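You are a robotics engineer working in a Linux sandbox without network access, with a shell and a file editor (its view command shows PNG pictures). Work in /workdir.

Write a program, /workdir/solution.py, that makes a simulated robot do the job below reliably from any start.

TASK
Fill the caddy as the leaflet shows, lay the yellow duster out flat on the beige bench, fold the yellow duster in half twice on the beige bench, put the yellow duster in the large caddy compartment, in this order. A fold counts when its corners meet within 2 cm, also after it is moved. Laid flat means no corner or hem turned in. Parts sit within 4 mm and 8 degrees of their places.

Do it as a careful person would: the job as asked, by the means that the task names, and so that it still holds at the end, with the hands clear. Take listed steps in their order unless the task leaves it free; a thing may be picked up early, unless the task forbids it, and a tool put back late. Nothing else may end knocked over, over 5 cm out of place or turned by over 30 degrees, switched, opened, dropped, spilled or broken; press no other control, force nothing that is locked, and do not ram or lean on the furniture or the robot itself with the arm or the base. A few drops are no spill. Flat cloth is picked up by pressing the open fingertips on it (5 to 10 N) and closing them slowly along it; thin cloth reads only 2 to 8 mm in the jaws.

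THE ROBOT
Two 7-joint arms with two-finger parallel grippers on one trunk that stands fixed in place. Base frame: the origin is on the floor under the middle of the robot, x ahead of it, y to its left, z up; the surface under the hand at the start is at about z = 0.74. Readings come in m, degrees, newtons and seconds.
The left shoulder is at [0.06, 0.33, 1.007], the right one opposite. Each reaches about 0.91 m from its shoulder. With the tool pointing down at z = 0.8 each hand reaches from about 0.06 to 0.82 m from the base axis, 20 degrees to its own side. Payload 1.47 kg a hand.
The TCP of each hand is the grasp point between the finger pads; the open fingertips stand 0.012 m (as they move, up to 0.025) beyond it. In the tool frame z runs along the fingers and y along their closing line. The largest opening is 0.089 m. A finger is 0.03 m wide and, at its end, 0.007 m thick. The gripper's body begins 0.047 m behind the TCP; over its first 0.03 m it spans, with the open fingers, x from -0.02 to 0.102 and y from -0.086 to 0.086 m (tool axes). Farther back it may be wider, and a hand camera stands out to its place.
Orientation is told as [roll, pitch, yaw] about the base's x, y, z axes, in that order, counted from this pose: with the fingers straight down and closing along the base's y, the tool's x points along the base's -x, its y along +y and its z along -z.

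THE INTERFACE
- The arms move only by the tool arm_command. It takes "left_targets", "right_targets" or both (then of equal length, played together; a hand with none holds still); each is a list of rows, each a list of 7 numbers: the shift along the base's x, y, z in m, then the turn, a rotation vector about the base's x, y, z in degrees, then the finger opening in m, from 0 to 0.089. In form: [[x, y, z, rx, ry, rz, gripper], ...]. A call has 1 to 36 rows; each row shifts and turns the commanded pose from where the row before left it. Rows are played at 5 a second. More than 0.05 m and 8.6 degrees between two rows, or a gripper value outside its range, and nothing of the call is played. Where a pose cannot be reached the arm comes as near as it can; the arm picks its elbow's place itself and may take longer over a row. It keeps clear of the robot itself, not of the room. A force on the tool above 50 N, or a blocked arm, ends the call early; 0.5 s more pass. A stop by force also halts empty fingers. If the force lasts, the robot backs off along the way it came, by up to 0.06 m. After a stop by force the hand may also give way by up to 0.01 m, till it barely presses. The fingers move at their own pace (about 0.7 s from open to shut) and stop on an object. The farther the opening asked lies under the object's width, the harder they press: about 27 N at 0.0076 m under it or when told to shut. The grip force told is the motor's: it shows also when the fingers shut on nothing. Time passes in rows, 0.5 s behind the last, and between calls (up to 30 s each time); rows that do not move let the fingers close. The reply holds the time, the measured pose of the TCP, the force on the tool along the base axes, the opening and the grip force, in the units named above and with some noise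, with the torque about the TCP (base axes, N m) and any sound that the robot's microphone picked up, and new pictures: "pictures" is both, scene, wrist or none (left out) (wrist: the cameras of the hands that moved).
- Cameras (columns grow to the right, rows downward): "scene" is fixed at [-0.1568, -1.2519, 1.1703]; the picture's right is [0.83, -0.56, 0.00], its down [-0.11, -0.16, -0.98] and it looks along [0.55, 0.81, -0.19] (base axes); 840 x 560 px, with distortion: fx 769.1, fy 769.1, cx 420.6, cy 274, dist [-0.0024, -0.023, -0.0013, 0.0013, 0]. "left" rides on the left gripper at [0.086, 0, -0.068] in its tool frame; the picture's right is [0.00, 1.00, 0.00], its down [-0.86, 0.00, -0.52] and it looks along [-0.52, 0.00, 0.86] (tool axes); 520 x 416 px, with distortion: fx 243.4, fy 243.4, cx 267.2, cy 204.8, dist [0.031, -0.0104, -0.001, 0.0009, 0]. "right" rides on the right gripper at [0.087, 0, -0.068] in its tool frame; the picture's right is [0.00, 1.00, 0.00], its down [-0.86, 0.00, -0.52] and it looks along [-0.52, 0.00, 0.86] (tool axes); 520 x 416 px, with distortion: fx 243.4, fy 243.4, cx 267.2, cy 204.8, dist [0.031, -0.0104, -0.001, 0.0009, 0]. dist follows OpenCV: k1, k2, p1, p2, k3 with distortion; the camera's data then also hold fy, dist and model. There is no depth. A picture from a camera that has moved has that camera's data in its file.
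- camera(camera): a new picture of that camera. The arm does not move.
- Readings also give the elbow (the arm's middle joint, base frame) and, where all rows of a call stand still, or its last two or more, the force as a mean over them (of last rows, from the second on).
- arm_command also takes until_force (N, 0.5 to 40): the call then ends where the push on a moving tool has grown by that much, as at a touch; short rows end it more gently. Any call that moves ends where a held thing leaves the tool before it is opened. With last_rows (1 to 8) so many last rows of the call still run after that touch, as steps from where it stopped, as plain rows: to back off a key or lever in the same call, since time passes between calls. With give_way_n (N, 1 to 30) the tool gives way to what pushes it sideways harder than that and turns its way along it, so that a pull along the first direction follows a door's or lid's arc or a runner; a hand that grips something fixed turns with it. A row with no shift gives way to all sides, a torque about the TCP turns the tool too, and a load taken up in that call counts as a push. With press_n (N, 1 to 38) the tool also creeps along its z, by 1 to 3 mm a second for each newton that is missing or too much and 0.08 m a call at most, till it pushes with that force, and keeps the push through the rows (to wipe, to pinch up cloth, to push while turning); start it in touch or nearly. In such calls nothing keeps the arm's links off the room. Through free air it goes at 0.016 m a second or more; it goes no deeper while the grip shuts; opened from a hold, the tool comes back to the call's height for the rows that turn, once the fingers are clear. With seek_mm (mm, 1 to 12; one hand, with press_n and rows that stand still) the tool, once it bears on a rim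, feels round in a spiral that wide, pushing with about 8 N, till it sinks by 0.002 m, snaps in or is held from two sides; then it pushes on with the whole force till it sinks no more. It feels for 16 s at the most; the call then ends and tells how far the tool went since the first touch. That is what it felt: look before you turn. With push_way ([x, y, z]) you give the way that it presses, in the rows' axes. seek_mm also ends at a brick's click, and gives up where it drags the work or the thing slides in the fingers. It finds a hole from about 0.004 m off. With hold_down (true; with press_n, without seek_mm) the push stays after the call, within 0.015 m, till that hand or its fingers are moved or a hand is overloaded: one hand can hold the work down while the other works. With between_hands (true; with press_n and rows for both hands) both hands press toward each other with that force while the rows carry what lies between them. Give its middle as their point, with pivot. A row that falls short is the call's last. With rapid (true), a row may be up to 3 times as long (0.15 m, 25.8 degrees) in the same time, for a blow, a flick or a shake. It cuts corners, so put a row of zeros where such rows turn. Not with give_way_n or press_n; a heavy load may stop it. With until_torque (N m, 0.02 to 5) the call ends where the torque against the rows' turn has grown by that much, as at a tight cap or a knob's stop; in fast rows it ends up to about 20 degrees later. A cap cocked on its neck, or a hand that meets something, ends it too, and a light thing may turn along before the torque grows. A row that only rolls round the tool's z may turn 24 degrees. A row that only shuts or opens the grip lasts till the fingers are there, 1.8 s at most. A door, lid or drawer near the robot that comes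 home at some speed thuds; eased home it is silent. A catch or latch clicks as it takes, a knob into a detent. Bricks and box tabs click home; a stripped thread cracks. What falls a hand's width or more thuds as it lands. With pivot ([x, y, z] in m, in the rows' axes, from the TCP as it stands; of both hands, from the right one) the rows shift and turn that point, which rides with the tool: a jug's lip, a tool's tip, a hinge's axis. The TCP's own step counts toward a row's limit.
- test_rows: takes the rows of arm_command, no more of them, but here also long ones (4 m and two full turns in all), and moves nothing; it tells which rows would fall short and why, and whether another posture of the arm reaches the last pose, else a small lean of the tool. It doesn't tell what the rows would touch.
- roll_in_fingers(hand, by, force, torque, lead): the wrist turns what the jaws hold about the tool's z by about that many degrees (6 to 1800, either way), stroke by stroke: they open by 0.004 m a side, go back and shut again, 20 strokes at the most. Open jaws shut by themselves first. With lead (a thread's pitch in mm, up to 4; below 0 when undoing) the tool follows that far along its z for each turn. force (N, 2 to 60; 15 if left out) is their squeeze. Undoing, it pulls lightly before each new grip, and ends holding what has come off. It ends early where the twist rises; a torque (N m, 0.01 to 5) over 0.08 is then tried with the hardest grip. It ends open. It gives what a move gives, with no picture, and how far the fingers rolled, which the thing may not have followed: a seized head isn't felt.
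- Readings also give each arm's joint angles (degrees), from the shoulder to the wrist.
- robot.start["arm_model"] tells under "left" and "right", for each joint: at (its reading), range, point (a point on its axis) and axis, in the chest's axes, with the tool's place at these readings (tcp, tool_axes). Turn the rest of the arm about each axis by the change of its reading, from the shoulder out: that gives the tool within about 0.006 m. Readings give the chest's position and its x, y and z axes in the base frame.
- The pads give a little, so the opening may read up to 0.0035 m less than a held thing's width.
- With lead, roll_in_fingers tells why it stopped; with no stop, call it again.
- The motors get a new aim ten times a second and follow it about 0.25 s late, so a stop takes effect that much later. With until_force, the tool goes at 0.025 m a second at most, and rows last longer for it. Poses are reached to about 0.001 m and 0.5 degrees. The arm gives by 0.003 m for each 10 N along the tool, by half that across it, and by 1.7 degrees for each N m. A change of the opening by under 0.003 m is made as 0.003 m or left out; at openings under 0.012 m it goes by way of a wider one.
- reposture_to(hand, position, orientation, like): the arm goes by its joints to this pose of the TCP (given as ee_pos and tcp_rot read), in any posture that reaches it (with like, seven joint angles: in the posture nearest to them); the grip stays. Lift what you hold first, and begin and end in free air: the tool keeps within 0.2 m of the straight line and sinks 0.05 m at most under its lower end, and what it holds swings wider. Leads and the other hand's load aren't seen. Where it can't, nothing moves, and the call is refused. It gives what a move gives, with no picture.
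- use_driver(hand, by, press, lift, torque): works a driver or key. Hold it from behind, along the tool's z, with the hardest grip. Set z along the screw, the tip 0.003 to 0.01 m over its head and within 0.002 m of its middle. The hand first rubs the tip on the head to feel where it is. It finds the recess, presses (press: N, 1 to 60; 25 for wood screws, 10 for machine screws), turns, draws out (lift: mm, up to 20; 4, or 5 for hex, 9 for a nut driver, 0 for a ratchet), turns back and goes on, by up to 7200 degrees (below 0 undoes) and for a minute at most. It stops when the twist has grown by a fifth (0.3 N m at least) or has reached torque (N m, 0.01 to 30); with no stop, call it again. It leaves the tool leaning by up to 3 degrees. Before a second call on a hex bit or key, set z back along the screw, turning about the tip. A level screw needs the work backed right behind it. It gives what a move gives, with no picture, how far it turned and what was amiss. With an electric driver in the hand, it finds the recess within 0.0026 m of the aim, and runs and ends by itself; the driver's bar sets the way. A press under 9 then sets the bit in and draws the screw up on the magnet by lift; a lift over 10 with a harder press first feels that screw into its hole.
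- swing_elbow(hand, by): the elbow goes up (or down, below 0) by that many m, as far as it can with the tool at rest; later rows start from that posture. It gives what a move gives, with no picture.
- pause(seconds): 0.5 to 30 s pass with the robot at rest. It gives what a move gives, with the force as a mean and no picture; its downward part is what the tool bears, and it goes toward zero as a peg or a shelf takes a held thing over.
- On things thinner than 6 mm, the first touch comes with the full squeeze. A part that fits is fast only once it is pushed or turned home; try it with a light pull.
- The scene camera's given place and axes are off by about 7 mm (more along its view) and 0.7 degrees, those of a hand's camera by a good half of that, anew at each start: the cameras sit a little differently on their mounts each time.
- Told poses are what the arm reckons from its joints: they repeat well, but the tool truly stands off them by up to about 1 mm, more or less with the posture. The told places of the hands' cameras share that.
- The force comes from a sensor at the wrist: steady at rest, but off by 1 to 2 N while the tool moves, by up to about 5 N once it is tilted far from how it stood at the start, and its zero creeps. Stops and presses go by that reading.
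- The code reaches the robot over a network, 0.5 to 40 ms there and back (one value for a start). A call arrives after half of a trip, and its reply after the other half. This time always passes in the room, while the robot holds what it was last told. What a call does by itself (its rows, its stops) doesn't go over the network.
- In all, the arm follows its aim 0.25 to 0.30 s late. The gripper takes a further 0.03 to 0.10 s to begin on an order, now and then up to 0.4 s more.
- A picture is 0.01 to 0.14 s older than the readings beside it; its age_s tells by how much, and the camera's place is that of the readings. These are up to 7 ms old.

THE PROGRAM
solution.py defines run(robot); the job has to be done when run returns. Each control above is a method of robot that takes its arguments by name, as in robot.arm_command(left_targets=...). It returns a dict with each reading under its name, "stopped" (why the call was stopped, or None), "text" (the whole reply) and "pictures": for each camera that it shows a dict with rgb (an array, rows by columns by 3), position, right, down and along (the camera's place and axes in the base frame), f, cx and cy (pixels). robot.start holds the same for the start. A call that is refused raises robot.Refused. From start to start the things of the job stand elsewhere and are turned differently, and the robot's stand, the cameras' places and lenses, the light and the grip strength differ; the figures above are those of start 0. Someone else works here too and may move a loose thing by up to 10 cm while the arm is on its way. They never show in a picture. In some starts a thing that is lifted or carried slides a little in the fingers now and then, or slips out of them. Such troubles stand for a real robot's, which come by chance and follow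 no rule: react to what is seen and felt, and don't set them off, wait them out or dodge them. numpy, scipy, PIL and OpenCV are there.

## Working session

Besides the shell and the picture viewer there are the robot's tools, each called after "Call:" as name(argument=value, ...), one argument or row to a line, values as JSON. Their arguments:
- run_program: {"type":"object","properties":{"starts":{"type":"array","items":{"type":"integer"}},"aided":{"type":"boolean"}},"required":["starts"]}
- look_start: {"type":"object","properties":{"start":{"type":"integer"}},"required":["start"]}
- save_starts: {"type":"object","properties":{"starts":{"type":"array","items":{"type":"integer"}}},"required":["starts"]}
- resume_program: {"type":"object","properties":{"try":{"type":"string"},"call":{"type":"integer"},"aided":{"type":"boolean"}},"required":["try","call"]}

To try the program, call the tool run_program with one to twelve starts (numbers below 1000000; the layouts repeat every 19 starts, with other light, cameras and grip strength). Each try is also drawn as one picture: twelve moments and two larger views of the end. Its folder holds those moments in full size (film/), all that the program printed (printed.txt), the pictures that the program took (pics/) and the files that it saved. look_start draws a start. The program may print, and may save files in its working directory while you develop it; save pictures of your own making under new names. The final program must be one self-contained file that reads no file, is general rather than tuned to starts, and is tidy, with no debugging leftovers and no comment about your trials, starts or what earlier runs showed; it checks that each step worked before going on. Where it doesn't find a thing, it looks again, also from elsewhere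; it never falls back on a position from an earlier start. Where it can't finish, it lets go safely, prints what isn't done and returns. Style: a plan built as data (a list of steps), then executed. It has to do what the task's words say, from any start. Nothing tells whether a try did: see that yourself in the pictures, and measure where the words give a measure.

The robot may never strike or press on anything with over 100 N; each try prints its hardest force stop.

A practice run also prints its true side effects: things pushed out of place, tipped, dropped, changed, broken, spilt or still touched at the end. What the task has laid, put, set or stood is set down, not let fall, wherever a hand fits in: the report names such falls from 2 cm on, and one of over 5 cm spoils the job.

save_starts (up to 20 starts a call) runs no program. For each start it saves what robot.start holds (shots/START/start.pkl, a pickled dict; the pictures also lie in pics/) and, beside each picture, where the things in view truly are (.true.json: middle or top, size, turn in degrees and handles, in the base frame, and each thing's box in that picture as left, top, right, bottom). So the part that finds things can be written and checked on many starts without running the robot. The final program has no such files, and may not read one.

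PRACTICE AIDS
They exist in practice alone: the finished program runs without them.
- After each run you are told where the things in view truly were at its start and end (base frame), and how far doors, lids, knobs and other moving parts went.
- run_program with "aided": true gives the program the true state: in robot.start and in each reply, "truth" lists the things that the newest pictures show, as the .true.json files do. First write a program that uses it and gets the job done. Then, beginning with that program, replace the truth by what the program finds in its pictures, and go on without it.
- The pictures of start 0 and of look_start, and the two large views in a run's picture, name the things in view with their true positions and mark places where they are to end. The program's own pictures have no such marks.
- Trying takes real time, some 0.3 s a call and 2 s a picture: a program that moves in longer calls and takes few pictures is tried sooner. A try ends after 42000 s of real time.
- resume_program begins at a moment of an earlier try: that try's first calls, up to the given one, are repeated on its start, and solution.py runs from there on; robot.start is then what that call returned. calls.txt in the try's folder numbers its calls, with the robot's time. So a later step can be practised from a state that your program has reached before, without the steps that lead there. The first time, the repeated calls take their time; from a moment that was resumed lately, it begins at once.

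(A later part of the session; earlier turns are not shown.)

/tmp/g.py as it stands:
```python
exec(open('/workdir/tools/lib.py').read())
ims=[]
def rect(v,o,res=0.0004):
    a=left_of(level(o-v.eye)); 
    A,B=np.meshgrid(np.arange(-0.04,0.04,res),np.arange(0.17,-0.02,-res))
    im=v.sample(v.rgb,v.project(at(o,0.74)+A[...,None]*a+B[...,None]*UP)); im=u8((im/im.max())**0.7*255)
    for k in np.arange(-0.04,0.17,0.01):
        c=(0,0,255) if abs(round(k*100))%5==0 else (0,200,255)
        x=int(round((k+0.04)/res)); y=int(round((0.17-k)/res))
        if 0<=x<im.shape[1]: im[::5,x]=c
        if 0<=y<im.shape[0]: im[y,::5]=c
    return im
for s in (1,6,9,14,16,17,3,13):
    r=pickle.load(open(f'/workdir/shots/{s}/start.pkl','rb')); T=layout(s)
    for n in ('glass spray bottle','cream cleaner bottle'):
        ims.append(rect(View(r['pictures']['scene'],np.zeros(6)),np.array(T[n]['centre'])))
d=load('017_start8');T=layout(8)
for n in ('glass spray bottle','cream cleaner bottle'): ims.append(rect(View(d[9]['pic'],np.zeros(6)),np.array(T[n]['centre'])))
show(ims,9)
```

```bash
cd /workdir && cat src/80*.py src/90*.py
```

```text
# ---------------------------------------------------------------- handling the duster

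HEM_PINCH, FOLD_PINCH = 0.04, 0.05
HANGING = 0.273
OVERHANG, TURNING_ROOM = 0.025, 0.04
OFF_MIDDLE = Pose(0, 0.016, 0)
COMPARTMENT = Pose(0, 0.054, 0)

# Ways to lay hanging cloth, as (x, height): first from the bench's edge, then from where the hands end.
LAY_OPEN = ((0.08, 0.298), (-0.03, 0.29), (-0.03, 0.2), (0.1, 0.17)), ((-0.09, 0.08), (0.0, 0.005))
LAY_HALVED = ((0.06, 0.16), (-0.025, 0.155), (-0.025, 0.1), (0.06, 0.085)), ((-0.06, 0.055), (0.0, 0.005))
BRUSH_HEM = (), ((0.0, 0.006), (0.07, 0.006), (0.06, 0.06))


def swing(start, end, count=6):
    """Stages from one to the other, rising first; a pair of hands turns about its middle."""
    stages, middles = [], [np.mean([pinch.point for pinch in ends.values()], 0) for ends in (start, end)]
    for share in np.linspace(0, 1, count + 1)[1:]:
        late = share ** 1.5
        middle = middles[0] + (middles[1] - middles[0]) * vec(late, late, share ** 0.7)
        stages.append({})
        for hand in start:
            before, after = start[hand].point - middles[0], end[hand].point - middles[1]
            arm = heading(bearing(before) + late * wrap(bearing(after) - bearing(before)))
            stages[-1][hand] = Pinch(middle + arm * (norm(before) + late * (norm(after) - norm(before))),
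                                     start[hand].yaw + late * (end[hand].yaw - start[hand].yaw))
    return stages


def edgewise(side, x, height, tilt, opening=0.0):
    """The left hand's aim with the nearer pad's front edge at x of the side's frame and the fingers tilted along x."""
    ahead = heading(side.yaw)
    lean = turn(-left_of(ahead) * tilt)
    axes = lean @ tool(side.yaw + 90)
    middle = side.world((x, 0, BENCH + height)) + lean @ ahead * max(opening, 0.004) / 2
    return Aim(middle - axes[:, 2] * tip_length(opening), axes, opening)


def scooping(side, over):
    """Aims that bring one finger under a side that overhangs the bench so far, and those that shut the other on it."""
    way = [(-0.012, 0.09, 30), (-0.008, 0.003, 30), (0.012, -0.031, 30), (over - 0.006, -0.012, 33),
           (over - 0.004, 0.004, 38), (over + 0.002, 0.009, 40)]
    return ([edgewise(side, *stage, OPEN) for stage in way],
            [edgewise(side, over + 0.002, 0.01, 40, opening)
             for opening in (0.07, 0.055, 0.04, 0.028, 0.016, 0.006, 0, 0, 0)])


def turning_over(side, over, length):
    """Aims that carry a held side over in a low arc, in which the cloth's own curve keeps its corners up."""
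    end = length - over - 0.012
    way = [(over + 0.01, 0.028, 28), (over + 0.03, 0.048, 12), (over + 0.06, 0.06, 0), (end - 0.11, 0.055, 0),
           (end - 0.03, 0.04, 0), (end - 0.008, 0.027, 0), (end, 0.014, 0)]
    return [edgewise(side, *stage) for stage in way]


class Folder:
    """Spreads, folds and stows the duster."""

    def __init__(self, hands, scene):
        self.hands = hands
        self.scene = scene
        self.centre = self.sheet = None
        self.rounds = 0

    def see(self):
        """Finds the duster's outline, from above and from three sides."""
        hands, spot = self.hands, self.work_spot()
        hands.rise(LEFT)
        hands.park(RIGHT)
        places = [spot, spot - vec(0, 0.25, 0), at(self.scene.caddy.then(COMPARTMENT).centre, BENCH), spot]
        for centre in places if self.centre is None else [self.centre, *places]:
            for _ in range(2):
                views = [hands.look_from(LEFT, *self.viewpoint(centre, 180, 0))]
                sheet = Sheet(views, centre)
                if sheet.area < 0.004:
                    break
                centre = at(sheet.centre, BENCH)
                views += [hands.look_from(LEFT, *self.viewpoint(centre, yaw, 32)) for yaw in (90, 215, 335)]
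                sheet = Sheet(views, centre)
                if sheet.area >= 0.004 and sheet.whole:
                    log('SEE',round(sheet.area/0.09,3),round(sheet.stray,4),np.round(sheet.sides*1000),'curl',round(sheet.curled()*1e6),'blunt',round(sheet.blunt*1000,1),'ruf',round(sheet.ruffled()*1e6),tcloth())  #DEV
                    self.sheet, self.centre = sheet, centre
                    return sheet
        raise Trouble("the duster was not found")

    def viewpoint(self, target, yaw, slant):
        """The reachable pose nearest to one that looks at the target along that heading and slant."""
        options = []
        for change, less, nearer in product((0, 20, -20), (0, 8, 16, 24), (0, 0.05, 0.1, 0.15, 0.25)):
            eye = target + 0.4 * UP - heading(yaw + change) * (0.4 * math.tan(math.radians(slant - less)) - 0.06)
            axes = tool(yaw + change, min(max(CAMERA_TILT - slant + less, 0), 40))
            place = eye - axes @ CAMERA_IN_TOOL + nearer * level(SHOULDER[LEFT] - eye)
            options.append((abs(change) / 40 + less / 8 + nearer / 0.04, place, axes))
        for _, place, axes in sorted(options, key=lambda option: option[0]):
            if self.hands.posture(LEFT, place, axes) is not None:
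                return place, axes
        raise Trouble("the duster lies out of sight")

    def fingertips(self, hand, pinch, opening=0.0, most=32):
        """The aim that puts the fingertips there, leaning no more than reach needs; or None."""
        out = at(pinch.point - SHOULDER[hand], 0.0)
        for lean in range(0, most + 1, 4):
            axes = leaning(pinch.yaw, left_of(level(out)) * lean * (1 if norm(out) < 0.3 else -1))
            place = pinch.point - axes[:, 2] * tip_length(opening) + UP * abs(axes[2, 1]) * (opening / 2 + 0.004)
            if self.hands.posture(hand, place, axes, opening) is not None:
                return Aim(place, axes)
        return None

    def aims(self, stages, opening=0.0, most=32):
        """Each hand's aims through the stages; None if any of them is out of reach or too near to something."""
        paths, obstacles = {hand: [] for hand in stages[0]}, self.scene.obstacles()
        body = np.concatenate([box(*block) for block in gripper_blocks(opening)])
        for stage in stages:
            for hand, pinch in stage.items():
                aim = self.fingertips(hand, pinch, opening, most)
                if aim is None or gripper_gaps(aim.place, aim.axes, opening, obstacles).min() < 0.008:
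                    return None
                paths[hand].append(aim)
            for one, other in permutations([path[-1] for path in paths.values()], 2):
                if gripper_gaps(one.place, one.axes, opening, body @ other.axes.T + other.place).min() < 0.004:
                    return None
        return paths

    def laying(self, end, way):
        """The stages of a way that draws hanging cloth over the bench's edge, which combs it straight, to its end."""
        edge = self.scene.edge - next(iter(end.values())).point[0]
        return [{hand: pinch.moved(vec(start + x, 0, height)) for hand, pinch in end.items()}
                for start, curve in zip((edge, 0.0), way) for x, height in curve]

    def pinch(self, pinches, opening):
        """Takes the duster at those places; tells whether each hand holds it."""
        hands = self.hands
        low = {hand: Aim(pinch.point + UP * (0.0045 + tip_length(opening)), tool(pinch.yaw))
               for hand, pinch in pinches.items()}
        middle = np.mean([pinch.point for pinch in pinches.values()], 0)
        for hand, pinch in pinches.items():
            apart = level(pinch.point - middle) * max(0.12 - norm(pinch.point - middle), 0)
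            standby = self.fingertips(hand, pinch.moved(apart + UP * (CLEAR - BENCH - 0.02)))
            hands.rise(hand)
            hands.travel(hand, standby.place, standby.axes)
        if not all(self.unmoved(hand) for hand in pinches):
            return False
        hands.move({hand: [Aim(aim.place + UP * 0.07, aim.axes, opening), aim] for hand, aim in low.items()}, step=0.03)
        hands.move({hand: [Aim()] * 3 + [Aim(opening=0.0)] * 3 for hand in pinches}, press_n=7)
        log('PINCH',[hands.width(h) for h in pinches],[np.round((hands.place(h)-low[h].place)*1000,1) for h in pinches])  #DEV
        if not self.holds(pinches):
            self.release(pinches, opening)
        return self.holds(pinches)

    def unmoved(self, hand):
        return self.sheet.still_in(self.hands.look(hand))

    def holds(self, hands):
        return all(0.0012 < self.hands.width(hand) < 0.018 and self.hands.aim[hand].opening == 0 for hand in hands)

    def release(self, hands, opening):
        self.hands.move({hand: [Aim(opening=opening)] * 3 + [Aim(self.hands.aim[hand].place + UP * 0.06)]
                         for hand in hands}, step=0.03)

    def set_down(self):
        """Lays the duster on the work spot if a hand still holds it, and frees both hands."""
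        hands, spot = self.hands, self.work_spot()
        holder = next((hand for hand in HANDS if self.holds([hand])), None)
        log('SETDOWN',holder,tcloth())  #DEV
        for hand in HANDS:
            if hand != holder:
                hands.grip([hand], HEM_PINCH)
                hands.park(hand)
        if holder:
            yaw = hands.arm[holder].outward(spot) + 180
            high, *down = (self.fingertips(holder, Pinch(spot + vec(x, 0, height), yaw))
                           for x, height in ((-0.1, 0.36), (-0.1, 0.26), (0.06, 0.02)))
            hands.rise(holder, high.place[2])
            hands.travel(holder, high.place, high.axes)
            hands.go(holder, *down, step=0.025)
            self.release([holder], 0.06)
            self.centre = spot

    def fetch(self):
        """Takes the duster with one hand from wherever it lies and sets it down on the work spot."""
        for point, hand, yaw in product(self.sheet.innermost()[:150], HANDS, range(0, 360, 45)):
            pinches = {hand: Pinch(at(point, BENCH + 0.006), yaw)}
            if self.aims([pinches], FOLD_PINCH, 0) and self.aims([{hand: pinches[hand].moved(UP * 0.19)}]):
                log('FETCH',pinches)  #DEV
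                self.hands.park(RIGHT if hand == LEFT else LEFT)
                self.pinch(pinches, FOLD_PINCH)
                return self.set_down()
        raise Trouble("the duster cannot be reached")

    def stretch(self):
        """Moves the hands apart until the cloth between them is taut; tells how far apart they are then."""
        hands = self.hands
        left, right = (hands.aim[hand].place for hand in HANDS)
        way = level(left - right)
        more = way * (0.36 - norm(left - right)) / 2
        hands.move({LEFT: [Aim(left + more)], RIGHT: [Aim(right - more)]}, step=0.002, until_force=2.5)
        hands.move({hand: [Aim(hands.aim[hand].place - side * 0.002 * way)] for hand, side in zip(HANDS, (1, -1))})
        log('STRETCH',round(norm(hands.place(LEFT) - hands.place(RIGHT)),4))  #DEV
        return norm(hands.aim[LEFT].place - hands.aim[RIGHT].place)

    def spreading(self, spot, yaws, apart, way=LAY_OPEN):
        """The stages of a way that leaves the duster on the spot, held by its far hem with the hands so far apart."""
        return self.laying({hand: Pinch(spot + vec(HANGING - SIDE / 2, side * apart / 2, 0), yaws[hand])
                            for hand, side in zip(HANDS, (1, -1))}, way)

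    def work_spot(self):
        """The middle of a free square of bench on which both hands can spread the duster."""
        obstacles, yaws = self.scene.obstacles(), {LEFT: -90, RIGHT: 90}
        for back, aside in sorted(product((0, 0.04, 0.08), np.arange(0, 0.3, 0.02)), key=sum):
            spot = vec(max(self.scene.edge + 0.19, 0.5) + back, -aside, BENCH)
            if (np.abs(obstacles - spot)[:, :2].max(1).min() > SIDE / 2 + 0.04
                    and self.aims(self.spreading(spot, yaws, SIDE))
                    and self.aims(self.spreading(spot, yaws, SIDE, BRUSH_HEM), 0.06)):
                return spot
        raise Trouble("there is no room to spread the duster")

    def ways_to_open(self, spot, inward):
        """Yields pinches on the outline, best first, with the hands' yaws once aloft and their aims on the way up."""
        for ends in self.sheet.pairs(inward)[:400]:
            for pair, flips in product((ends, ends[::-1]), product((0, 180), repeat=2)):
                axis, apart = bearing(pair[0].point - pair[1].point), norm(pair[0].point - pair[1].point)
                pinches = {hand: Pinch(one.point, one.yaw + flip) for hand, one, flip in zip(HANDS, pair, flips)}
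                yaws = {hand: pinches[hand].yaw + wrap(90 - axis) + wrap(axis + facing - one.yaw)
                        for hand, one, facing in zip(HANDS, pair, (180, 0))}
                if abs(wrap(90 - axis)) < 110 and self.aims([pinches], HEM_PINCH, 0):
                    lift = self.aims(swing(pinches, self.spreading(spot, yaws, apart)[0]))
                    if lift and all(self.aims(self.spreading(spot, yaws, span)) for span in (apart, SIDE)):
                        log('PAIR',round(apart,3),round(axis),flips,tnear(pair[0].point),tnear(pair[1].point))  #DEV
                        yield pinches, yaws, lift

    def open_out(self, inward):
        """Takes the duster by two places on its outline, stretches it in the air and lays it down again."""
        hands, spot = self.hands, self.work_spot()
        pinches, yaws, lift = next(self.ways_to_open(spot, inward), (None,) * 3)
        if pinches is None:
            return self.fetch()
        if not self.pinch(pinches, HEM_PINCH):
            return None
        self.centre = spot
        if hands.move(lift) and self.holds(HANDS):
            apart = self.stretch()
            lay, brush = (self.aims(self.spreading(spot, yaws, apart, way), opening)
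                          for way, opening in ((LAY_OPEN, 0.0), (BRUSH_HEM, 0.06)))
            if lay and hands.move({hand: lay[hand][1:] for hand in HANDS}, step=0.02):
                hands.grip(HANDS, 0.06)
                return hands.move(brush, step=0.012) if brush else self.release(HANDS, 0.06)
        return self.set_down()

    def lies_flat(self, leeway):
        sheet = self.sheet
        return (sheet.measures((0.297, 0.32), (0.297, 0.32), 0.007 * leeway) and sheet.blunt < 0.0065 * leeway
                and sheet.curled() < 120e-6 * leeway ** 2 and sheet.ruffled() < 100e-6 * leeway)

    def spread(self):
        """Lays the duster out flat on the work spot."""
        self.rounds += 1
        if self.rounds > 1:
            self.set_down()
        for attempt in range(12):
            sheet = self.see()
            if self.lies_flat(1 + 0.1 * max(attempt - 4, 0)) and norm(sheet.centre - self.work_spot()) < 0.06:
                return
            self.open_out((0.016, 0.018, 0.022)[attempt % 3])
        raise Trouble("the duster does not lie flat")

    def ways_to_halve(self):
        """Yields pinches at both ends of the duster's middle line, and the hands' aims from there on."""
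        side, width = self.sheet.side_facing(heading(90))
        places, y = [side.world((x, 0, BENCH)) for x in (0.019, width - 0.019)], self.work_spot()[1]
        for most, ahead, flips in product((0, 8, 16, 24), (0, 0.04, 0.08, 0.12), product((0, 180), repeat=2)):
            middle = vec(self.scene.edge + 0.245 + ahead, y, BENCH)
            pinches, end = {}, {}
            for hand, place, sign, flip in zip(HANDS, places, (1, -1), flips):
                yaw = flip - 90 * sign
                pinches[hand] = Pinch(place, yaw + wrap(side.yaw + 90))
                end[hand] = Pinch(middle + vec(0, sign * (width / 2 - 0.019), 0), yaw)
            lay = self.laying(end, LAY_HALVED)
            paths = self.aims([pinches], FOLD_PINCH, 0) and self.aims(swing(pinches, lay[0], 4) + lay[1:], 0.0, most)
            if paths:
                log('HALVE',most,ahead,flips,pinches,end)  #DEV
                yield pinches, paths, middle - vec(SIDE / 4, 0, 0)

    def check_fold(self, length, width):
        """Raises unless the duster is a clean rectangle with sides within those bounds and nothing turned in."""
        sheet, leeway = self.sheet, 0.002 * (self.rounds - 1)
        bounds = [(low - leeway, high + leeway) for low, high in (length, width)]
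        if not sheet.measures(*bounds, 0.009 + leeway) or sheet.ruffled() > 100e-6 * self.rounds:
            raise Trouble("the duster's corners do not meet")

    def halve(self):
        """Lifts the flat duster by its middle line, so that the halves hang together, and lays it down."""
        pinches, paths, centre = next(self.ways_to_halve(), (None,) * 3)
        if pinches is None or not self.pinch(pinches, FOLD_PINCH):
            raise Trouble("the duster could not be taken by its middle")
        if not (self.hands.move(paths, step=0.017) and self.holds(HANDS)):
            raise Trouble("the duster was lost while it was folded")
        self.release(HANDS, 0.02)
        self.centre = centre
        self.see()
        peek(self.hands,'halved')  #DEV
        self.check_fold((0.29, 0.32), (0.14, 0.16))

    def reaches(self, aims):
        return all(self.hands.posture(LEFT, aim.place, aim.axes, aim.opening) is not None for aim in aims)

    def hover(self, aim):
        """Brings the open left hand to the aim; tells whether the duster still lies as seen."""
        hands = self.hands
        hands.rise(LEFT, aim.place[2])
        hands.travel(LEFT, aim.place, aim.axes)
        hands.grip([LEFT], OPEN, 2)
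        return self.unmoved(LEFT)

    def slide(self, start, goal):
        """Presses the open fingertips on the duster at one pose and drags it to another; tells whether it did."""
        hands, twist, options = self.hands, wrap(goal.yaw - start.yaw), []
        turned = goal.centre + vec(TURNING_ROOM * abs(twist) / 90, 0, 0)
        way = [(start.centre + share * (turned - start.centre), share) for share in np.linspace(0, 1, 7)]
        for yaw in (90, -90, 0, 180):
            stages = [Aim(at(place, BENCH + 0.004 + tip_length(OPEN)), tool(start.yaw + yaw + share * twist), OPEN)
                      for place, share in way + [(goal.centre, 1.0)]]
            if self.reaches(stages):
                postures = [hands.posture(LEFT, aim.place, aim.axes) for aim in stages]
                if np.abs(np.diff(postures, axis=0)).max() < 90:
                    options.append((np.abs(postures)[:, 6].max() + 50 * (yaw % 180 == 0), stages))
        if not options:
            raise Trouble("the duster cannot be reached to slide it")
        _, stages = min(options, key=lambda option: option[0])
        log('SLIDE',start,goal,yaw_and_lean(stages[0].axes)[0])  #DEV
        if not self.hover(replace(stages[0], place=stages[0].place + UP * 0.14)):
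            return False
        hands.go(LEFT, Aim(stages[0].place + UP * 0.005), step=0.03)
        for _ in range(4):
            hands.move({LEFT: [Aim()] * 8}, press_n=3)
            if hands.force(LEFT)[2] > 2:
                break
        for aim in stages:
            aim.place[2] = hands.aim[LEFT].place[2]
        hands.go(LEFT, *stages[1:], step=0.008, spin=5, press_n=3)
        hands.shift(LEFT, UP * 0.08)
        self.centre = at(goal.centre, BENCH)
        return True

    def bring_to_edge(self, way, y, length):
        """Slides the duster, that long, until its side that faces that way overhangs the bench; gives that side."""
        for _ in range(6):
            side, span = self.sheet.side_facing(way)
            log('SIDE',side,round(span,4),round(self.scene.edge-side.x,4))  #DEV
            if span < length - 0.008:
                side = side.then(Pose(span - length, 0, 0))
            elif abs(self.scene.edge - side.x - OVERHANG) < 0.004 and abs(side.yaw) < 3 and abs(side.y - y) < 0.02:
                return side
            middle, area = Pose(length / 2, 0, 0), self.sheet.area
            if self.slide(side.then(middle), Pose(self.scene.edge - OVERHANG, y, 0).then(middle)):
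                way = heading(180)
            if abs(self.see().area / area - 1) > 0.15:
                break
        raise Trouble("the duster did not slide to the bench's edge")

    def station(self, length):
        """The y at which the duster, that long, can be turned, taken at the bench's edge and carried over."""
        obstacles = cKDTree(self.scene.obstacles()[:, :2])
        for y in np.arange(0.02, -0.2, -0.02):
            side = Pose(self.scene.edge - OVERHANG, y, 0)
            held, middles = side.then(OFF_MIDDLE), side.world(box(length / 2 + vec(0, TURNING_ROOM), [0], [0]))
            if (obstacles.query(middles[:, :2])[0].min() > math.hypot(length, SIDE / 2) / 2 + 0.02
                    and self.reaches(scooping(held, OVERHANG)[0] + turning_over(held, OVERHANG, length))):
                return y
        raise Trouble("the bench's edge cannot be reached")

    def take_side(self, way, least):
        """Grips a side through all its layers, at least that thick, a little toward the loose hems on its left.

        Gives the pose of the place held, its overhang and the duster's length from there."""
        hands, (_, length) = self.hands, self.sheet.side_facing(way)
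        y = self.station(length)
        for _ in range(3):
            side = self.bring_to_edge(way, y, length)
            peek(self.hands,'edge')  #DEV
            way, held, over = heading(180), side.then(OFF_MIDDLE), self.scene.edge - side.x
            scoop, shut = scooping(held, over)
            if self.hover(scoop[0]):
                if hands.go(LEFT, *scoop[1:3], step=0.02) and hands.go(LEFT, *scoop[3:], *shut, step=0.008):
                    log('TAKE',hands.width(LEFT),hands.squeeze(LEFT))  #DEV
                    if hands.width(LEFT) > least:
                        return held, over, length
                    hands.go(LEFT, *shut[4::-1], scoop[-1])
                hands.shift(LEFT, vec(-0.03, 0, 0.06), step=0.01)
            self.see()
        raise Trouble("the duster's side could not be gripped")

    def let_fall_flat(self):
        """Opens a little and draws the fingers up, so that the side held upright falls flat."""
        self.hands.grip([LEFT], 0.021)
        self.hands.shift(LEFT, UP * 0.05, step=0.01)

    def quarter(self):
        """Takes one end of the once folded duster and lays it on the other."""
        held, over, length = self.take_side(heading(270), 0.0022)
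        if not (self.hands.go(LEFT, *turning_over(held, over, length), step=0.015) and self.holds([LEFT])):
            raise Trouble("the duster was lost while it was folded")
        self.let_fall_flat()
        self.centre = held.world((0.75 * length, 0, BENCH))
        self.see()
        log('QUARTER',held.sees(self.sheet.side_facing(heading(180))[0]),round(length,4)); peek(self.hands,'quartered')  #DEV
        self.check_fold((0.138, 0.161), (0.138, 0.161))

    def stowing(self, over, length):
        """Aims that lower the hanging duster at the compartment's far wall and lay it toward the near one."""
        side, hang = self.scene.caddy.then(COMPARTMENT).then(Pose(-length / 2, OFF_MIDDLE.y, 0)), length - over
        way = [(0.0, hang + 0.185), (length - 0.04, hang + 0.075), (length - 0.02, hang + 0.04),
               (length + 0.018, hang + 0.014)]
        way += [(length + 0.008 - (hang + 0.002) * math.sin(angle), 0.021 + (hang - 0.021) * math.cos(angle))
                for angle in np.radians((8, 25, 45, 65, 90))]
        aims = [next((aim for aim in (edgewise(side, x, height, tilt) for tilt in range(10, 55, 3))
                      if self.reaches([aim])), None) for x, height in way]
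        if any(aim is None for aim in aims):
            raise Trouble("the large compartment cannot be reached")
        return aims

    def stow(self):
        """Takes the folded duster by its crease and lays it in the large compartment."""
        hands, scene = self.hands, self.scene
        held, over, length = self.take_side(heading(180), 0.0036)
        lift = [edgewise(held, over + x, height, tilt)
                for x, height, tilt in ((0.01, 0.05, 35), (0.05, 0.12, 20), (0.09, 0.3, 10))]
        above = self.stowing(over, length)[0]
        if not (hands.go(LEFT, *lift, step=0.025) and hands.travel(LEFT, above.place, above.axes)):
            raise Trouble("the duster was lost on its way to the caddy")
        hands.wait([LEFT], 1)
        scene.find_caddy([hands.look(LEFT)])
        log('CADDY',scene.caddy,tpose('caddy'),hands.width(LEFT))  #DEV
        aims = self.stowing(over, length)
        if not (self.holds([LEFT]) and hands.go(LEFT, *aims[1:3], step=0.02) and hands.go(LEFT, *aims[3:], step=0.012)):
            raise Trouble("the duster could not be lowered into the caddy")
        self.let_fall_flat()
        self.check_stowed()

    def check_stowed(self):
        """Raises unless the duster lies on the large compartment's floor, with its corners still together."""
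        hands, scene = self.hands, self.scene
        self.centre = at(scene.caddy.then(COMPARTMENT).centre, BENCH)
        views = [hands.look_from(LEFT, *self.viewpoint(self.centre, yaw, 8)) for yaw in (180, 90, 250)]
        scene.find_caddy(views)
        sheet = self.sheet = Sheet(scene.uncovered(views), self.centre, CADDY_FLOOR + 0.006)
        peek(hands,'stowed'); log('STOWED',round(sheet.area/0.09,3),round(sheet.stray,4),np.round(sheet.sides*1000),'ruf',round(sheet.ruffled()*1e6),np.round(scene.caddy.then(COMPARTMENT).local(sheet.corners)[:,:2]*1000).tolist(),tcloth())  #DEV
        if sheet.area < 0.004 or np.abs(scene.caddy.then(COMPARTMENT).local(sheet.corners)[:, :2]).max() > 0.105:
            raise Trouble("the duster is not in the large compartment")
        self.check_fold((0.132, 0.166), (0.132, 0.166))


# ---------------------------------------------------------------- the job

@dataclass
class Step:
    """One step of the job. Its action checks its own result; if that fails, the job goes back to the step named."""
    name: str
    action: Callable
    again_from: str = None


def make_plan(scene, packer, folder):
    spread = "lay the duster out flat"
    return [Step("find the kit", scene.survey),
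            *[Step(f"put the {part.name} in its place", partial(packer.fit, part)) for part in KIT],
            Step("check the filled caddy", packer.review),
            Step(spread, folder.spread),
            Step("fold the duster in half", folder.halve, again_from=spread),
            Step("fold the duster in half again", folder.quarter, again_from=spread),
            Step("put the duster in the large compartment", folder.stow, again_from=spread),
            Step("check the caddy once more", packer.review)]


def execute(plan, retries=4):
    """Works through the plan; gives the steps that are not done."""
    names, index = [step.name for step in plan], 0
    while index < len(plan):
        try:
            log('STEP',names[index])  #DEV
            plan[index].action()
            index += 1
        except Trouble as trouble:
            print(f"Could not {names[index]}: {trouble}.")
            if plan[index].again_from is None or retries == 0:
                break
            index, retries = names.index(plan[index].again_from), retries - 1
    return names[index:]


def run(robot):
    hands = Hands(robot)
    scene = Scene(hands)
    hands.park(RIGHT)
    undone = execute(make_plan(scene, Packer(hands, scene), Folder(hands, scene)))
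    for hand in HANDS:
        hands.let_go(hand)
        hands.park(hand)
    print("Not done: " + "; ".join(undone) + "." if undone else "The job is done.")
```

```bash
cd /workdir && for f in dev/wrap.py dev/e.py dev/f.py dev/g.py tools/b.sh tools/r.sh tools/s.sh tools/flat.py; do echo "## $f"; cat $f; done
```

```text
## dev/wrap.py

import pickle as _pk, time as _tm, sys as _sys, traceback as _tb
np.set_printoptions(precision=4,suppress=True,linewidth=200)
_log=open('log.txt','w')
def log(*a): _log.write(' '.join(str(x) for x in a)+'\n'); _log.flush()
_print=print
def print(*a): _print(*a); log('PRINT',*a)
TRUTH={}
Pose.__repr__=lambda p:f"({p.x*1000:.1f},{p.y*1000:.1f},{wrap(p.yaw):.2f}"+(f",z{p.lift*1000:.0f})" if abs(p.lift)>1e-4 else ")")
def tpose(n): t=TRUTH.get(n); return Pose(*t['centre'][:2],t['yaw']+90) if t else Pose(0,0,0)
def terr(part,pose):
    """true pose seen from the given one"""
    ns={'long divider':['long divider'],'sponge':['pink sponge'],'cream cleaner':['cream cleaner bottle'],'glass spray':['glass spray bottle']}.get(part.name,['short divider0','short divider1'])
    return min((replace(pose,lift=0).sees(tpose(n)) for n in ns),key=lambda p:norm(p.centre))
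def tnames(part): return {'long divider':['long divider'],'sponge':['pink sponge'],'cream cleaner':['cream cleaner bottle'],'glass spray':['glass spray bottle']}.get(part.name,['short divider0','short divider1'])
def tslide(part,held):
    ts=[TRUTH[n] for n in tnames(part) if n in TRUTH]
    if not ts: return ''
    t=max(ts,key=lambda t:t['centre'][2]); d=held.sees(Pose(*t['centre'][:2],t['yaw']+90))
    return f"{replace(d,lift=0)} dz{(t['centre'][2]+t['size'][2]/2-held.lift-part.shape.top)*1000:.0f} tilt{t.get('tilt')}"
class _Rec:
    def __init__(s,r): s._r=r; s.start={"arm_model":ARM,**r.start}; s.Refused=r.Refused; s.n=0; s.last={}; s.t0=_tm.time(); s.clock=0; s.note(r.start)
    def note(s,r):
        k=0
        for t in r.get('truth') or []:
            n=t['name']
            if n=='short divider': n+=str(k); k+=1
            TRUTH[n]=t
    def __getattr__(s,name):
        f=getattr(s._r,name)
        def call(**kw):
            r=f(**kw); s.n+=1; s.note(r); s.clock=r.get('clock',s.clock)
            fr=_sys._getframe(1); names=[]
            while fr and len(names)<3:
                n=fr.f_code.co_name
                if n not in ('play','move','go','look','shift','<module>','<lambda>','run','_run','<listcomp>','<genexpr>') and fr.f_code.co_filename==call.__code__.co_filename: names.append(n)
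                fr=fr.f_back
            tag='<'.join(names)
            if name=='camera':
                p=r['pictures'][kw['camera']]
                _pk.dump({'tag':tag,'cam':kw['camera'],'truth':r.get('truth'),'reading':{k:v for k,v in getattr(s,'last',{}).items() if k not in('pictures','text')},'pic':dict(p)},open(f'v_{s.n:04d}.pkl','wb'))
                log(f'  #{s.n} camera {kw["camera"]} {tag}')
            elif name=='test_rows': log(f'  #{s.n} test {tag}',[str(v)[:110] for k,v in r.items() if 'short' in k])
            else:
                s.last=r
                hs=[h for h in HANDS if h+'_targets' in kw or kw.get('hand')==h] or HANDS
                ex=[l[:150] for l in r['text'].split('\n') if not l.startswith(('clock','left_','right_','chest')) and 'joints allow' not in l]
                log(f'  #{s.n} {s.clock:.0f}s/{_tm.time()-s.t0:.0f} {tag}',*[f"{h[0]}:{np.array(r[h+'_ee_pos'])} {np.array(r[h+'_tcp_rot'])} F{np.array(r[h+'_wrist_force'])} T{np.array(r[h+'_torque'])} w{r[h+'_grip_width']} j{np.round(r[h+'_joint angles']).astype(int).tolist()}".replace('  ',' ') for h in hs],*ex)
            return r
        return call
_run=run
def run(robot):
    try: _run(_Rec(robot))
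    except Exception as e: log(_tb.format_exc()); print("CRASH",repr(e))
def tcloth():
    t=TRUTH.get('yellow duster')
    if not t: return ''
    C=np.array(t['own_corners']); g=[round(norm(C[i]-C[j])*1000) for i,j in ((0,1),(1,2),(2,3),(3,0),(0,2),(1,3))]
    return f"open {t['lies_open']} top {t['top_z']} gaps {g} at {np.round(C.mean(0)[:2],3)} z {[int(z*1000-741) for z in C[:,2]]}"
def tnear(p):
    t=TRUTH.get('yellow duster')
    if not t: return ''
    d=np.linalg.norm((np.array(t['own_corners'])-p)[:,:2],axis=1); return f"c{d.argmin()}:{d.min()*1000:.0f}"
Pinch.__repr__=lambda p:f"({p.point[0]:.3f},{p.point[1]:.3f},{wrap(p.yaw):.0f})"
def peek(H,tag,cam='scene'):
    H.robot.camera(camera=cam); t=TRUTH.get('yellow duster')
    if t: C=np.array(t['own_corners']); log('PEEK',tag,tcloth().split(' at ')[0],np.round((C-vec(*C.mean(0)[:2],0.741))*1000).astype(int).tolist())
def tin(H,part,grip,tag):
    H.look(LEFT); ts=[TRUTH[n] for n in tnames(part) if n in TRUTH]
    if not ts: return
    mid=part.shape.middle; c=grip.holding(mid,H.place(LEFT),H.axes(LEFT))
    t=min(ts,key=lambda t:norm(c-t['centre'])); d=(np.array(t['centre'])-c)@H.axes(LEFT)*1000
    yaw=wrap(t['yaw']+90-bearing((H.axes(LEFT)@grip.axes.T)[:,0]))
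    log('INHAND',part.name,tag,np.round(d,1),'yaw',round(yaw),'tilt',t.get('tilt'),'w',H.width(LEFT),H.squeeze(LEFT),'BIG' if norm(d)>3.5 or t.get('tilt',0)>2 else '')
def tlie(part,lie):
    ts=[TRUTH[n] for n in tnames(part) if n in TRUTH]
    if not ts: return ''
    t=min(ts,key=lambda t:norm(lie.middle-t['centre']))
    return f"at {np.round(lie.middle,3)} err {np.round((lie.middle-t['centre'])*1000,1)} tilt {math.degrees(math.acos(np.clip(lie.axes[2,2],-1,1))):.0f}/{t['tilt']}"
## dev/e.py
def run(robot):
    H=Hands(robot); S=Scene(H); F=Folder(H,S)
    H.park(RIGHT)
    S.survey(); log('MOUNT',H.mount[LEFT].tolist())
    S.where={p:q for p,q in S.where.items() if q.y>S.caddy.y-0.2}
    log('SPOT',F.work_spot())
    print(execute(make_plan(S,Packer(H,S),F)[7:],1))
## dev/f.py
def tsheet():
    return np.array(TRUTH['yellow duster']['own_corners'])
def tscene(robot,caddy,rack):
    H=Hands(robot); S=Scene(H); F=Folder(H,S); S.caddy=caddy; S.rack=rack; H.wall=rack.y+0.28
    return H,S,F
## dev/g.py

VARIANTS=[('crease',135,0.016),('left',45,0.016),('left',45,0.03),('far',-45,-0.016),('far',-45,-0.03)]
def tgaps():
    C=np.array(TRUTH['yellow duster']['own_corners']); return round(max(norm(a-b) for a in C for b in C)*1000)
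def trial(H,S,F,v):
    global OFF_MIDDLE
    name,ang,off=v
    C=np.array(TRUTH['yellow duster']['own_corners']); d=bearing(C.mean(0)-F.sheet.centre); g0=tgaps()
    OFF_MIDDLE=Pose(0,off,0)
    try:
        held, over, length = F.take_side(heading(d+ang), 0.0036)
        g1=tgaps(); w=H.width(LEFT)
        lift = [edgewise(held, over + x, height, tilt) for x, height, tilt in ((0.01, 0.05, 35), (0.05, 0.12, 20), (0.09, 0.3, 10))]
        real=S.caddy; spot=Pose(S.edge+0.27,held.y-off,0,-0.003)
        S.caddy=spot.then(Pose(0,-COMPARTMENT.y,0))
        try: aims=F.stowing(over,length)
        finally: S.caddy=real
        H.go(LEFT,*lift,step=0.025); H.travel(LEFT,aims[0].place,aims[0].axes); H.wait([LEFT],1); peek(H,'hang'); g2=tgaps(); w2=H.width(LEFT)
        H.go(LEFT, *aims[1:3], step=0.02); H.go(LEFT, *aims[3:], step=0.012); peek(H,'low'); g3=tgaps()
        F.let_fall_flat(); F.centre=at(spot.centre,BENCH); F.see(); peek(H,'laid')
        log('TRIAL',name,off,'gaps',g0,g1,g2,g3,tgaps(),'w',w,w2,'tilt',round(norm(yaw_and_lean(aims[-1].axes)[1])),'stray',round(F.sheet.stray*1000,1),np.round(F.sheet.sides*1000),'ruf',round(F.sheet.ruffled()*1e6),'curl',round(F.sheet.curled()*1e6),'top',TRUTH['yellow duster']['top_z'])
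    finally: OFF_MIDDLE=Pose(0,0.016,0)
def run(robot):
    H=Hands(robot); S=Scene(H); F=Folder(H,S); H.park(RIGHT); S.survey()
    rng=np.random.default_rng(int(abs(robot.start['left_ee_pos'][0])*1e5)); k=int(rng.integers(5))
    while robot.clock<1300:
        try:
            F.rounds=min(F.rounds,1); F.spread(); F.halve(); F.quarter(); log('FOLDED',tgaps())
            while tgaps()<17 and F.sheet.measures((0.135,0.165),(0.135,0.165),0.01) and robot.clock<1500:
                k+=1; trial(H,S,F,VARIANTS[[0,1,3,0,2,4][k%6]])
        except Trouble as t: print('trouble',t)
## tools/b.sh
#!/bin/bash
# b.sh [experiment file] : development build
cd /workdir; cat src/*.py $@ dev/arm.py dev/wrap.py > solution.py; python -m py_compile solution.py && rm -rf __pycache__
## tools/r.sh
#!/bin/bash
# r.sh RUN : one line of events per start
for f in /workdir/runs/$1_*/log.txt; do echo "== $(basename $(dirname $f))"; grep -E "^(DROP|FITTED|FAILED|RESCUE|DRAG|CLEAR|CUT|ASIDE|PRINT|PLAN|Traceback|STEP)" $f | sed -E 's/^DROP (\w+).* ([01]\.[0-9]+) (\[.*)/\nDROP \1 \2 \3/; s/^RESCUE.*width=([0-9.]*).*/R\1/; s/^PLAN.*/P/; s/^DRAG.*/DRAG/; s/^ASIDE.*/A/; s/^FITTED (\w+).* ([0-9]+)$/\1@\2/; s/^PRINT Looking again: the .* (is not in the hand|is not where|is stuck|does not stand).*/{\1}/; s/^PRINT Looking again: the fingers.*/{not down}/; s/^STEP.*//' | tr '\n' ' ' | sed 's/ DROP/\n DROP/g; s/, /,/g' | cut -c1-${2:-260}; echo; done
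## tools/s.sh
#!/bin/bash
# s.sh RUN pattern : filtered logs
for f in /workdir/runs/$1_*/log.txt; do echo "== $(basename $(dirname $f))"; grep -E "$2" $f | sed 's/j\[[^]]*\]//' | cut -c1-${3:-170}; done
## tools/flat.py
import glob,re,sys
for f in sorted(sum((glob.glob(f'/workdir/runs/{a}_*/log.txt') for a in sys.argv[1:]),[])):
    out=[]
    for l in open(f):
        m=re.match(r'SEE .* open ([\d.]+) .* z \[(.*)\]',l)
        if m:
            o=float(m[1])
            if o>0.9: out.append('/'.join(m[2].split(', ')))
            elif not out or out[-1] not in ('H','Q'): out.append('.')
        if l.startswith('HALVE'): out.append('H')
        if l.startswith('PEEK quartered'): out+= ['('+'/'.join(str(c[2]) for c in eval(l[l.index('[['):]))+' g'+str(max(eval(l[l.index('['):l.index(']')+1])))+')','Q']
        if l.startswith('SETDOWN None'): out.append('|')
    print(f.split('/')[-2][4:],' '.join(o for o in out if o!='Q').replace('. .','..').replace('. .','..')[:330])
```

```bash
cd /workdir && cat src/50*.py; python tools/flat.py 082 | head -12; ls runs | tail -15
```

```text
# ---------------------------------------------------------------- keeping track of the kit

class Scene:
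    """Where the caddy, the rack and the parts stand or lie, as last seen by the left hand's camera."""

    def __init__(self, hands):
        self.hands = hands
        self.caddy = self.rack = None
        self.where, self.fallen = {}, {}
        self.cloth = np.zeros((0, 3))

    @property
    def edge(self):
        """The x of the bench's near edge."""
        return self.rack.x - RACK_FROM_EDGE

    def edge_gap(self, points):
        """How far the points lie within the bench's near edge and left end."""
        return np.minimum(points[:, 0] - self.edge, self.rack.y + RACK_FROM_END - points[:, 1])

    def bench(self, step):
        """Points on the bench between its near edge and the leaflet."""
        return self.rack.world(grid((0.065, RACK_FROM_END - 0.48), (0.195, 0.48), step, BENCH))

    def in_caddy(self, points):
        return np.all(abs(self.caddy.local(points)[..., :2]) < CADDY_HALF, -1)

    def ground(self, point):
        """The point on the bench or on the caddy's floor under the given one."""
        return at(point, CADDY_FLOOR if self.in_caddy(point) else BENCH)

    def home(self, part):
        return self.caddy.then(part.home)

    def forget(self, part):
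        self.where.pop(part, None)
        self.fallen.pop(part, None)

    def bodies(self, skip):
        return [pose.world(part.shape.body) for part, pose in {**self.where, **self.fallen}.items() if part is not skip]

    def obstacles(self, skip=None):
        return np.concatenate([self.rack.world(LEAFLET), self.rack.world(RACK_BODY), self.caddy.world(CADDY.body),
                               *self.bodies(skip)])

    def free_spots(self, obstacles):
        """The roomiest places on the bench and in the large compartment that are well within reach."""
        spots, chosen = self.bench(0.01).reshape(-1, 3), []
        room = np.minimum(cKDTree(obstacles[:, :2]).query(spots[:, :2])[0], self.edge_gap(spots) + 0.01)
        reach = np.linalg.norm((spots - SHOULDER[LEFT])[:, :2], axis=1)
        merit = np.minimum(room, 0.09) - 0.2 * np.maximum(abs(reach - 0.45) - 0.1, 0) - 0.02 * reach
        merit[(room < 0.04) | self.in_caddy(spots) & (self.caddy.local(spots)[:, 1] < 0)] = -1
        while len(chosen) < 6 and merit.max() > -1:
            chosen.append(self.ground(spots[merit.argmax()]))
            merit[np.linalg.norm(spots - chosen[-1], axis=1) < 0.07] = -1
        return chosen

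    def note_cloth(self, views):
        """Notes where the duster may be: all of the bench beside the caddy that looks yellow or is not seen."""
        points = self.bench(0.012).reshape(-1, 3)
        yellow, count = level_map(views, lambda view: yellowness(view, points), points)
        points = points[((yellow > 0.45) | (count == 0)) & (self.rack.local(points)[:, 1] < -0.17)]
        self.cloth = np.concatenate([points + UP * height for height in (0.005, 0.02, 0.035)])

    def uncovered(self, views, spot=None, skip=None):
        """The views without the loose parts that stand nearer to the camera than the spot."""
        return [view.without([pose.world(part.shape.body) for part, pose in {**self.where, **self.fallen}.items()
                              if part in LOOSE and part is not skip and
                              (spot is None or norm((pose.centre - view.eye)[:2]) < norm((spot - view.eye)[:2]))])
                for view in views]

    def find_caddy(self, views, slack=None):
        views = self.uncovered(views)
        pose, support = fit_outline(CADDY, views, self.caddy, 14 if slack else 5, slack) if self.caddy else (None, 0)
        if support < 0.6:
            pose = search(CADDY, views, (0.6, 0.35), (0.3, 0.45))
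            pose, support = fit_outline(CADDY, views, pose, 14, slack) if pose else (None, 0)
        log('caddy',len(views),round(support,2))  #DEV
        if support < (0.6 if self.caddy else 0.2):
            return False
        self.where.update({part: pose.then(self.caddy.sees(its_pose))
                           for part, its_pose in self.where.items() if self.in_caddy(its_pose.centre)})
        self.caddy = pose
        return True

    def find_rack(self, views):
        self.rack = search_rack(views, (self.caddy.x - 0.16, self.caddy.y), (0.2, 0.3))
        if self.rack:
            self.hands.wall = self.rack.y + 0.28
            self.where.update((part, self.rack.then(place)) for part, place in zip(DIVIDERS, RACK_PLACES))
        return self.rack is not None

    def confirm(self, part, views, guesses, reach):
        """Notes the part's refined pose if it is seen standing at about one of the guesses."""
        fits = [fit_outline(part.shape, self.uncovered(views, pose.centre, part), pose, reach) for pose in guesses]
        pose, support = max(fits, key=lambda fit: fit[1])
        log('follow',part.name,len(views),round(support,2),pose,terr(part,pose))  #DEV
        if support > part.shape.least_support:
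            self.where[part] = pose
        return support > part.shape.least_support

    def follow(self, part, views, reach=5):
        """Refines the part's pose if it is seen standing at about its last known place."""
        return self.confirm(part, views, [self.where[part]], reach)

    def find(self, part, views):
        """Searches the bench for a loose part that stands."""
        if part is not PAD and PAD in self.where:
            views = [view.without([self.where[PAD].world(SPONGE.body)]) for view in views]
        pose = search(part.shape, views, (self.rack.x + 0.03, self.rack.y - 0.12), (0.2, 0.42))
        if pose is None:
            return False
        pose.lift = self.ground(pose.centre)[2] - BENCH
        pose, support = fit_outline(part.shape, views, pose, 5)
        if support > 0.4:
            self.where[part] = white_side_back(views, pose) if part is PAD else pose
        return support > 0.4

    def locate(self, part, views, region):
        """How the part lies in the region, whichever way up; or None."""
        views = [view.without([self.rack.world(LEAFLET), *self.bodies(part)]) for view in views]
        return Locator(part.shape, views, self.caddy, self.bench(0.015).reshape(-1, 3)).find(region)

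    def study(self, part, near, views=()):
        """Looks closely at a part near a point, and notes how it stands or lies; tells whether it is there."""
        self.forget(part)
        shape, views = part.shape, [*self.close_ups(near, (180, 100, 260, 30, 330)), *views]
        self.find_caddy(views)
        lie = self.locate(part, views, grid(near, (0.08, 0.08), 0.004, BENCH))
        if lie is None:
            return False
        log('STUDY',part.name,tlie(part,lie))  #DEV
        heights = (self.ground(lie.middle)[2], RACK_TOP, *[CADDY_FLOOR] * (part in DIVIDERS))
        guesses = [replace(standing(shape, lie), lift=height - shape.foot) for height in heights]
        if stance_of(shape, lie, 7 if shape.round else 20)[0] == 0 and self.confirm(part, views, guesses, 8):
            return True
        stance, axes = stance_of(shape, lie, 7)
        rests = [resting(shape, axes, at(lie.middle, height)) for height in heights if stance is not None]
        self.fallen[part] = next((rest for rest in rests if abs(rest.middle[2] - lie.middle[2]) < 0.006), lie)
        return True

    def close_ups(self, target, wrists):
        """Pictures of the target from several sides, each given by its angle to the arm's outward direction."""
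        out = self.hands.arm[LEFT].outward(target)
        views = [self.hands.look_at(LEFT, target, out + wrist, 35, 0.3) for wrist in wrists]
        return [view for view in views if view]

    def look_around(self):
        """Yields pictures of the caddy and the rack from all sides that the arm can get to."""
        for x, y, z, wrist, pitch in ((-0.05, -0.22, 1.1, 80, 10), (-0.22, -0.15, 1.15, 60, 10),
                                      (0.03, 0, 1.05, 170, 10), (-0.18, 0, 1.2, 170, 31),
                                      (-0.05, 0.12, 1.08, 250, 10), (-0.22, 0.15, 1.15, 300, 10)):
            eye = at(self.caddy.centre + vec(x, y, 0), z)
            eye[1] = min(eye[1], self.hands.wall - 0.05)
            axes = tool(self.hands.arm[LEFT].outward(eye) + wrist, pitch)
            if self.hands.posture(LEFT, eye - axes @ CAMERA_IN_TOOL, axes) is not None:
                yield self.hands.look_from(LEFT, eye - axes @ CAMERA_IN_TOOL, axes)

    def survey(self):
        """Finds the caddy, the rack and the parts, and learns from the caddy how the camera sits on the hand."""
        views = []
        for x, y in ((0.46, 0.33), (0.5, 0.1), (0.56, 0.3)):
            views.append(self.hands.look_from(LEFT, vec(x, y, 1.15), tool(180, CAMERA_TILT)))
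            if self.find_caddy(views):
                break
        else:
            raise Trouble("the caddy was not found")
        self.hands.balance(LEFT, views[-1], self.caddy.world(grid((-0.02, -0.22), (0.12, 0.05), 0.005, BENCH)))
        views = [self.hands.look(LEFT)]
        for view in self.look_around():
            views.append(view)
            if len(views) >= 3 and not self.rack:
                self.find_caddy(views, slack=(0.004, 0.4))
                self.find_rack(views)
        self.find_caddy(views, slack=(0.003, 0.3))
        views = [view.blank([]) for view in views]
        if not self.find_rack(views):
            raise Trouble("the rack with the dividers was not found")
        log('MOUNT',self.hands.mount[LEFT].tolist(),self.caddy,self.rack)  #DEV
        self.note_cloth(views)
        for part in [part for part in LOOSE if not self.find(part, views)]:
            self.hunt(part)

    def hunt(self, wanted):
        """Looks for a part from all sides, then farther off; other loose parts that have moved are found too."""
        self.hands.rise(LEFT)
        self.hands.grip([LEFT], OPEN)
        views = list(self.look_around())
        if not self.find_caddy(views):
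            raise Trouble("the caddy does not stand where it can be seen")
        self.note_cloth(views)
        moved = [part for part in LOOSE if part in self.where and not self.follow(part, views)]
        for part in moved:
            self.forget(part)
        for part in dict.fromkeys([wanted, *moved]):
            for x, y in ((0, 0), (0, -0.42), (-0.04, 0.15)):
                if y:
                    views += self.close_ups(self.rack.world((x, y, BENCH)), (180, 90, 300))
                lie = self.locate(part, views, self.bench(0.006))
                if lie and self.study(part, lie.middle, views):
                    break
            else:
                raise Trouble(f"the {part.name} was not found")

    def read_label(self, part):
        """Walks round a bottle until an edge of its label shows well; gives the pictures taken."""
        views, out = [], self.hands.arm[LEFT].outward(self.where[part].centre)
        for wrist in (180, 90, 270, 30, 330, 135, 225):
            view = self.hands.look_at(LEFT, at(self.where[part].centre, BENCH + 0.07), out + wrist, 40, 0.3)
            if view and self.follow(part, [view], 8):
                views.append(view)
                self.follow(part, views)
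                pose = self.where[part]
                pose.yaw, strength = label_yaw(part.shape, self.uncovered(views, pose.centre, part), pose)
                if strength > 0.5 and len(views) > 1:
                    break
        if len(views) < 2:
            raise Lost(f"the {part.name} is not where it was")
        return views
start300 .. 1/2/0/8 9/5/0/0 0/0/0/3 0/10/0/0 0/0/0/14 0/13/0/0 0/0/15/10 9/4/1/0 H (0/17/6/2 g17) | ... 0/0/0/12 0/2/0/0 H (0/6/4/2 g7) | ............
start301 .. 0/0/6/0 H (0/8/3/1 g13) | .. 0/1/0/0 H | . 0/8/0/0 0/0/7/20 0/4/0/0 0/0/0/25 0/4/1/0 0/0/0/23 0/3/0/0 H | . 13/0/0/22 0/17/4/0 2/0/0/23 0/15/3/0 0/0/0/21 7/10/14/0 11/0/0/22 0/14/7/0 6/0/0/20 0/18/0/0 1/0/0/22
start302 .. 0/2/0/0 0/2/0/7 0/7/1/8 0/0/5/5 H (5/3/2/0 g5) | .... 0/0/9/1 2/22/0/1 0/0/0/0 H (7/2/0/13 g18) | ....
start303 .... 0/5/3/1 0/7/0/1 H (1/0/4/2 g5) | .... 0/0/0/18 7/5/0/17 . 0/15/0/13 0/0/3/0 H
start304 .. 0/0/8/6 0/0/15/0 0/6/0/1 0/0/1/0 H (2/4/6/0 g6) | ..... 0/17/0/9 0/0/0/7 H (1/1/0/18 g100) | ........ 18/0/4/11 0/22/6/6 11/0/4/8 .
start305 . 0/4/0/4 0/0/0/0 H (0/7/3/2 g12) | .. 0/7/0/15 0/1/0/0 H | .. 0/1/0/0 H (0/12/4/1 g19) | .. 0/1/0/5 H (1/3/7/0 g12)
start306 .. 0/0/0/16 . 0/0/0/3 H (6/3/1/0 g11) | ..... 3/10/6/0 7/10/6/0 0/0/0/11 H (5/3/1/0 g7)
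start307 .. 0/4/0/0 7/0/1/23 0/8/2/0 0/0/6/12 0/3/0/0 H (1/0/13/11 g15) | .. 0/2/1/0 0/3/8/25 3/0/1/0 0/3/0/25 3/0/0/0 0/8/0/7 0/13/0/0 . 2/16/0/0 0/0/0/1
start308 ..... 0/0/0/0 H (9/0/2/7 g9) | ... 0/0/4/0 H (0/9/2/1 g16)
start310 .. 0/1/0/5 H (4/3/2/0 g6) | ............ | ............ | ............
079_start344
079_start345
079_start353
080_start200
081_start200
082_start300
082_start301
082_start302
082_start303
082_start304
082_start305
082_start306
082_start307
082_start308
082_start310
```

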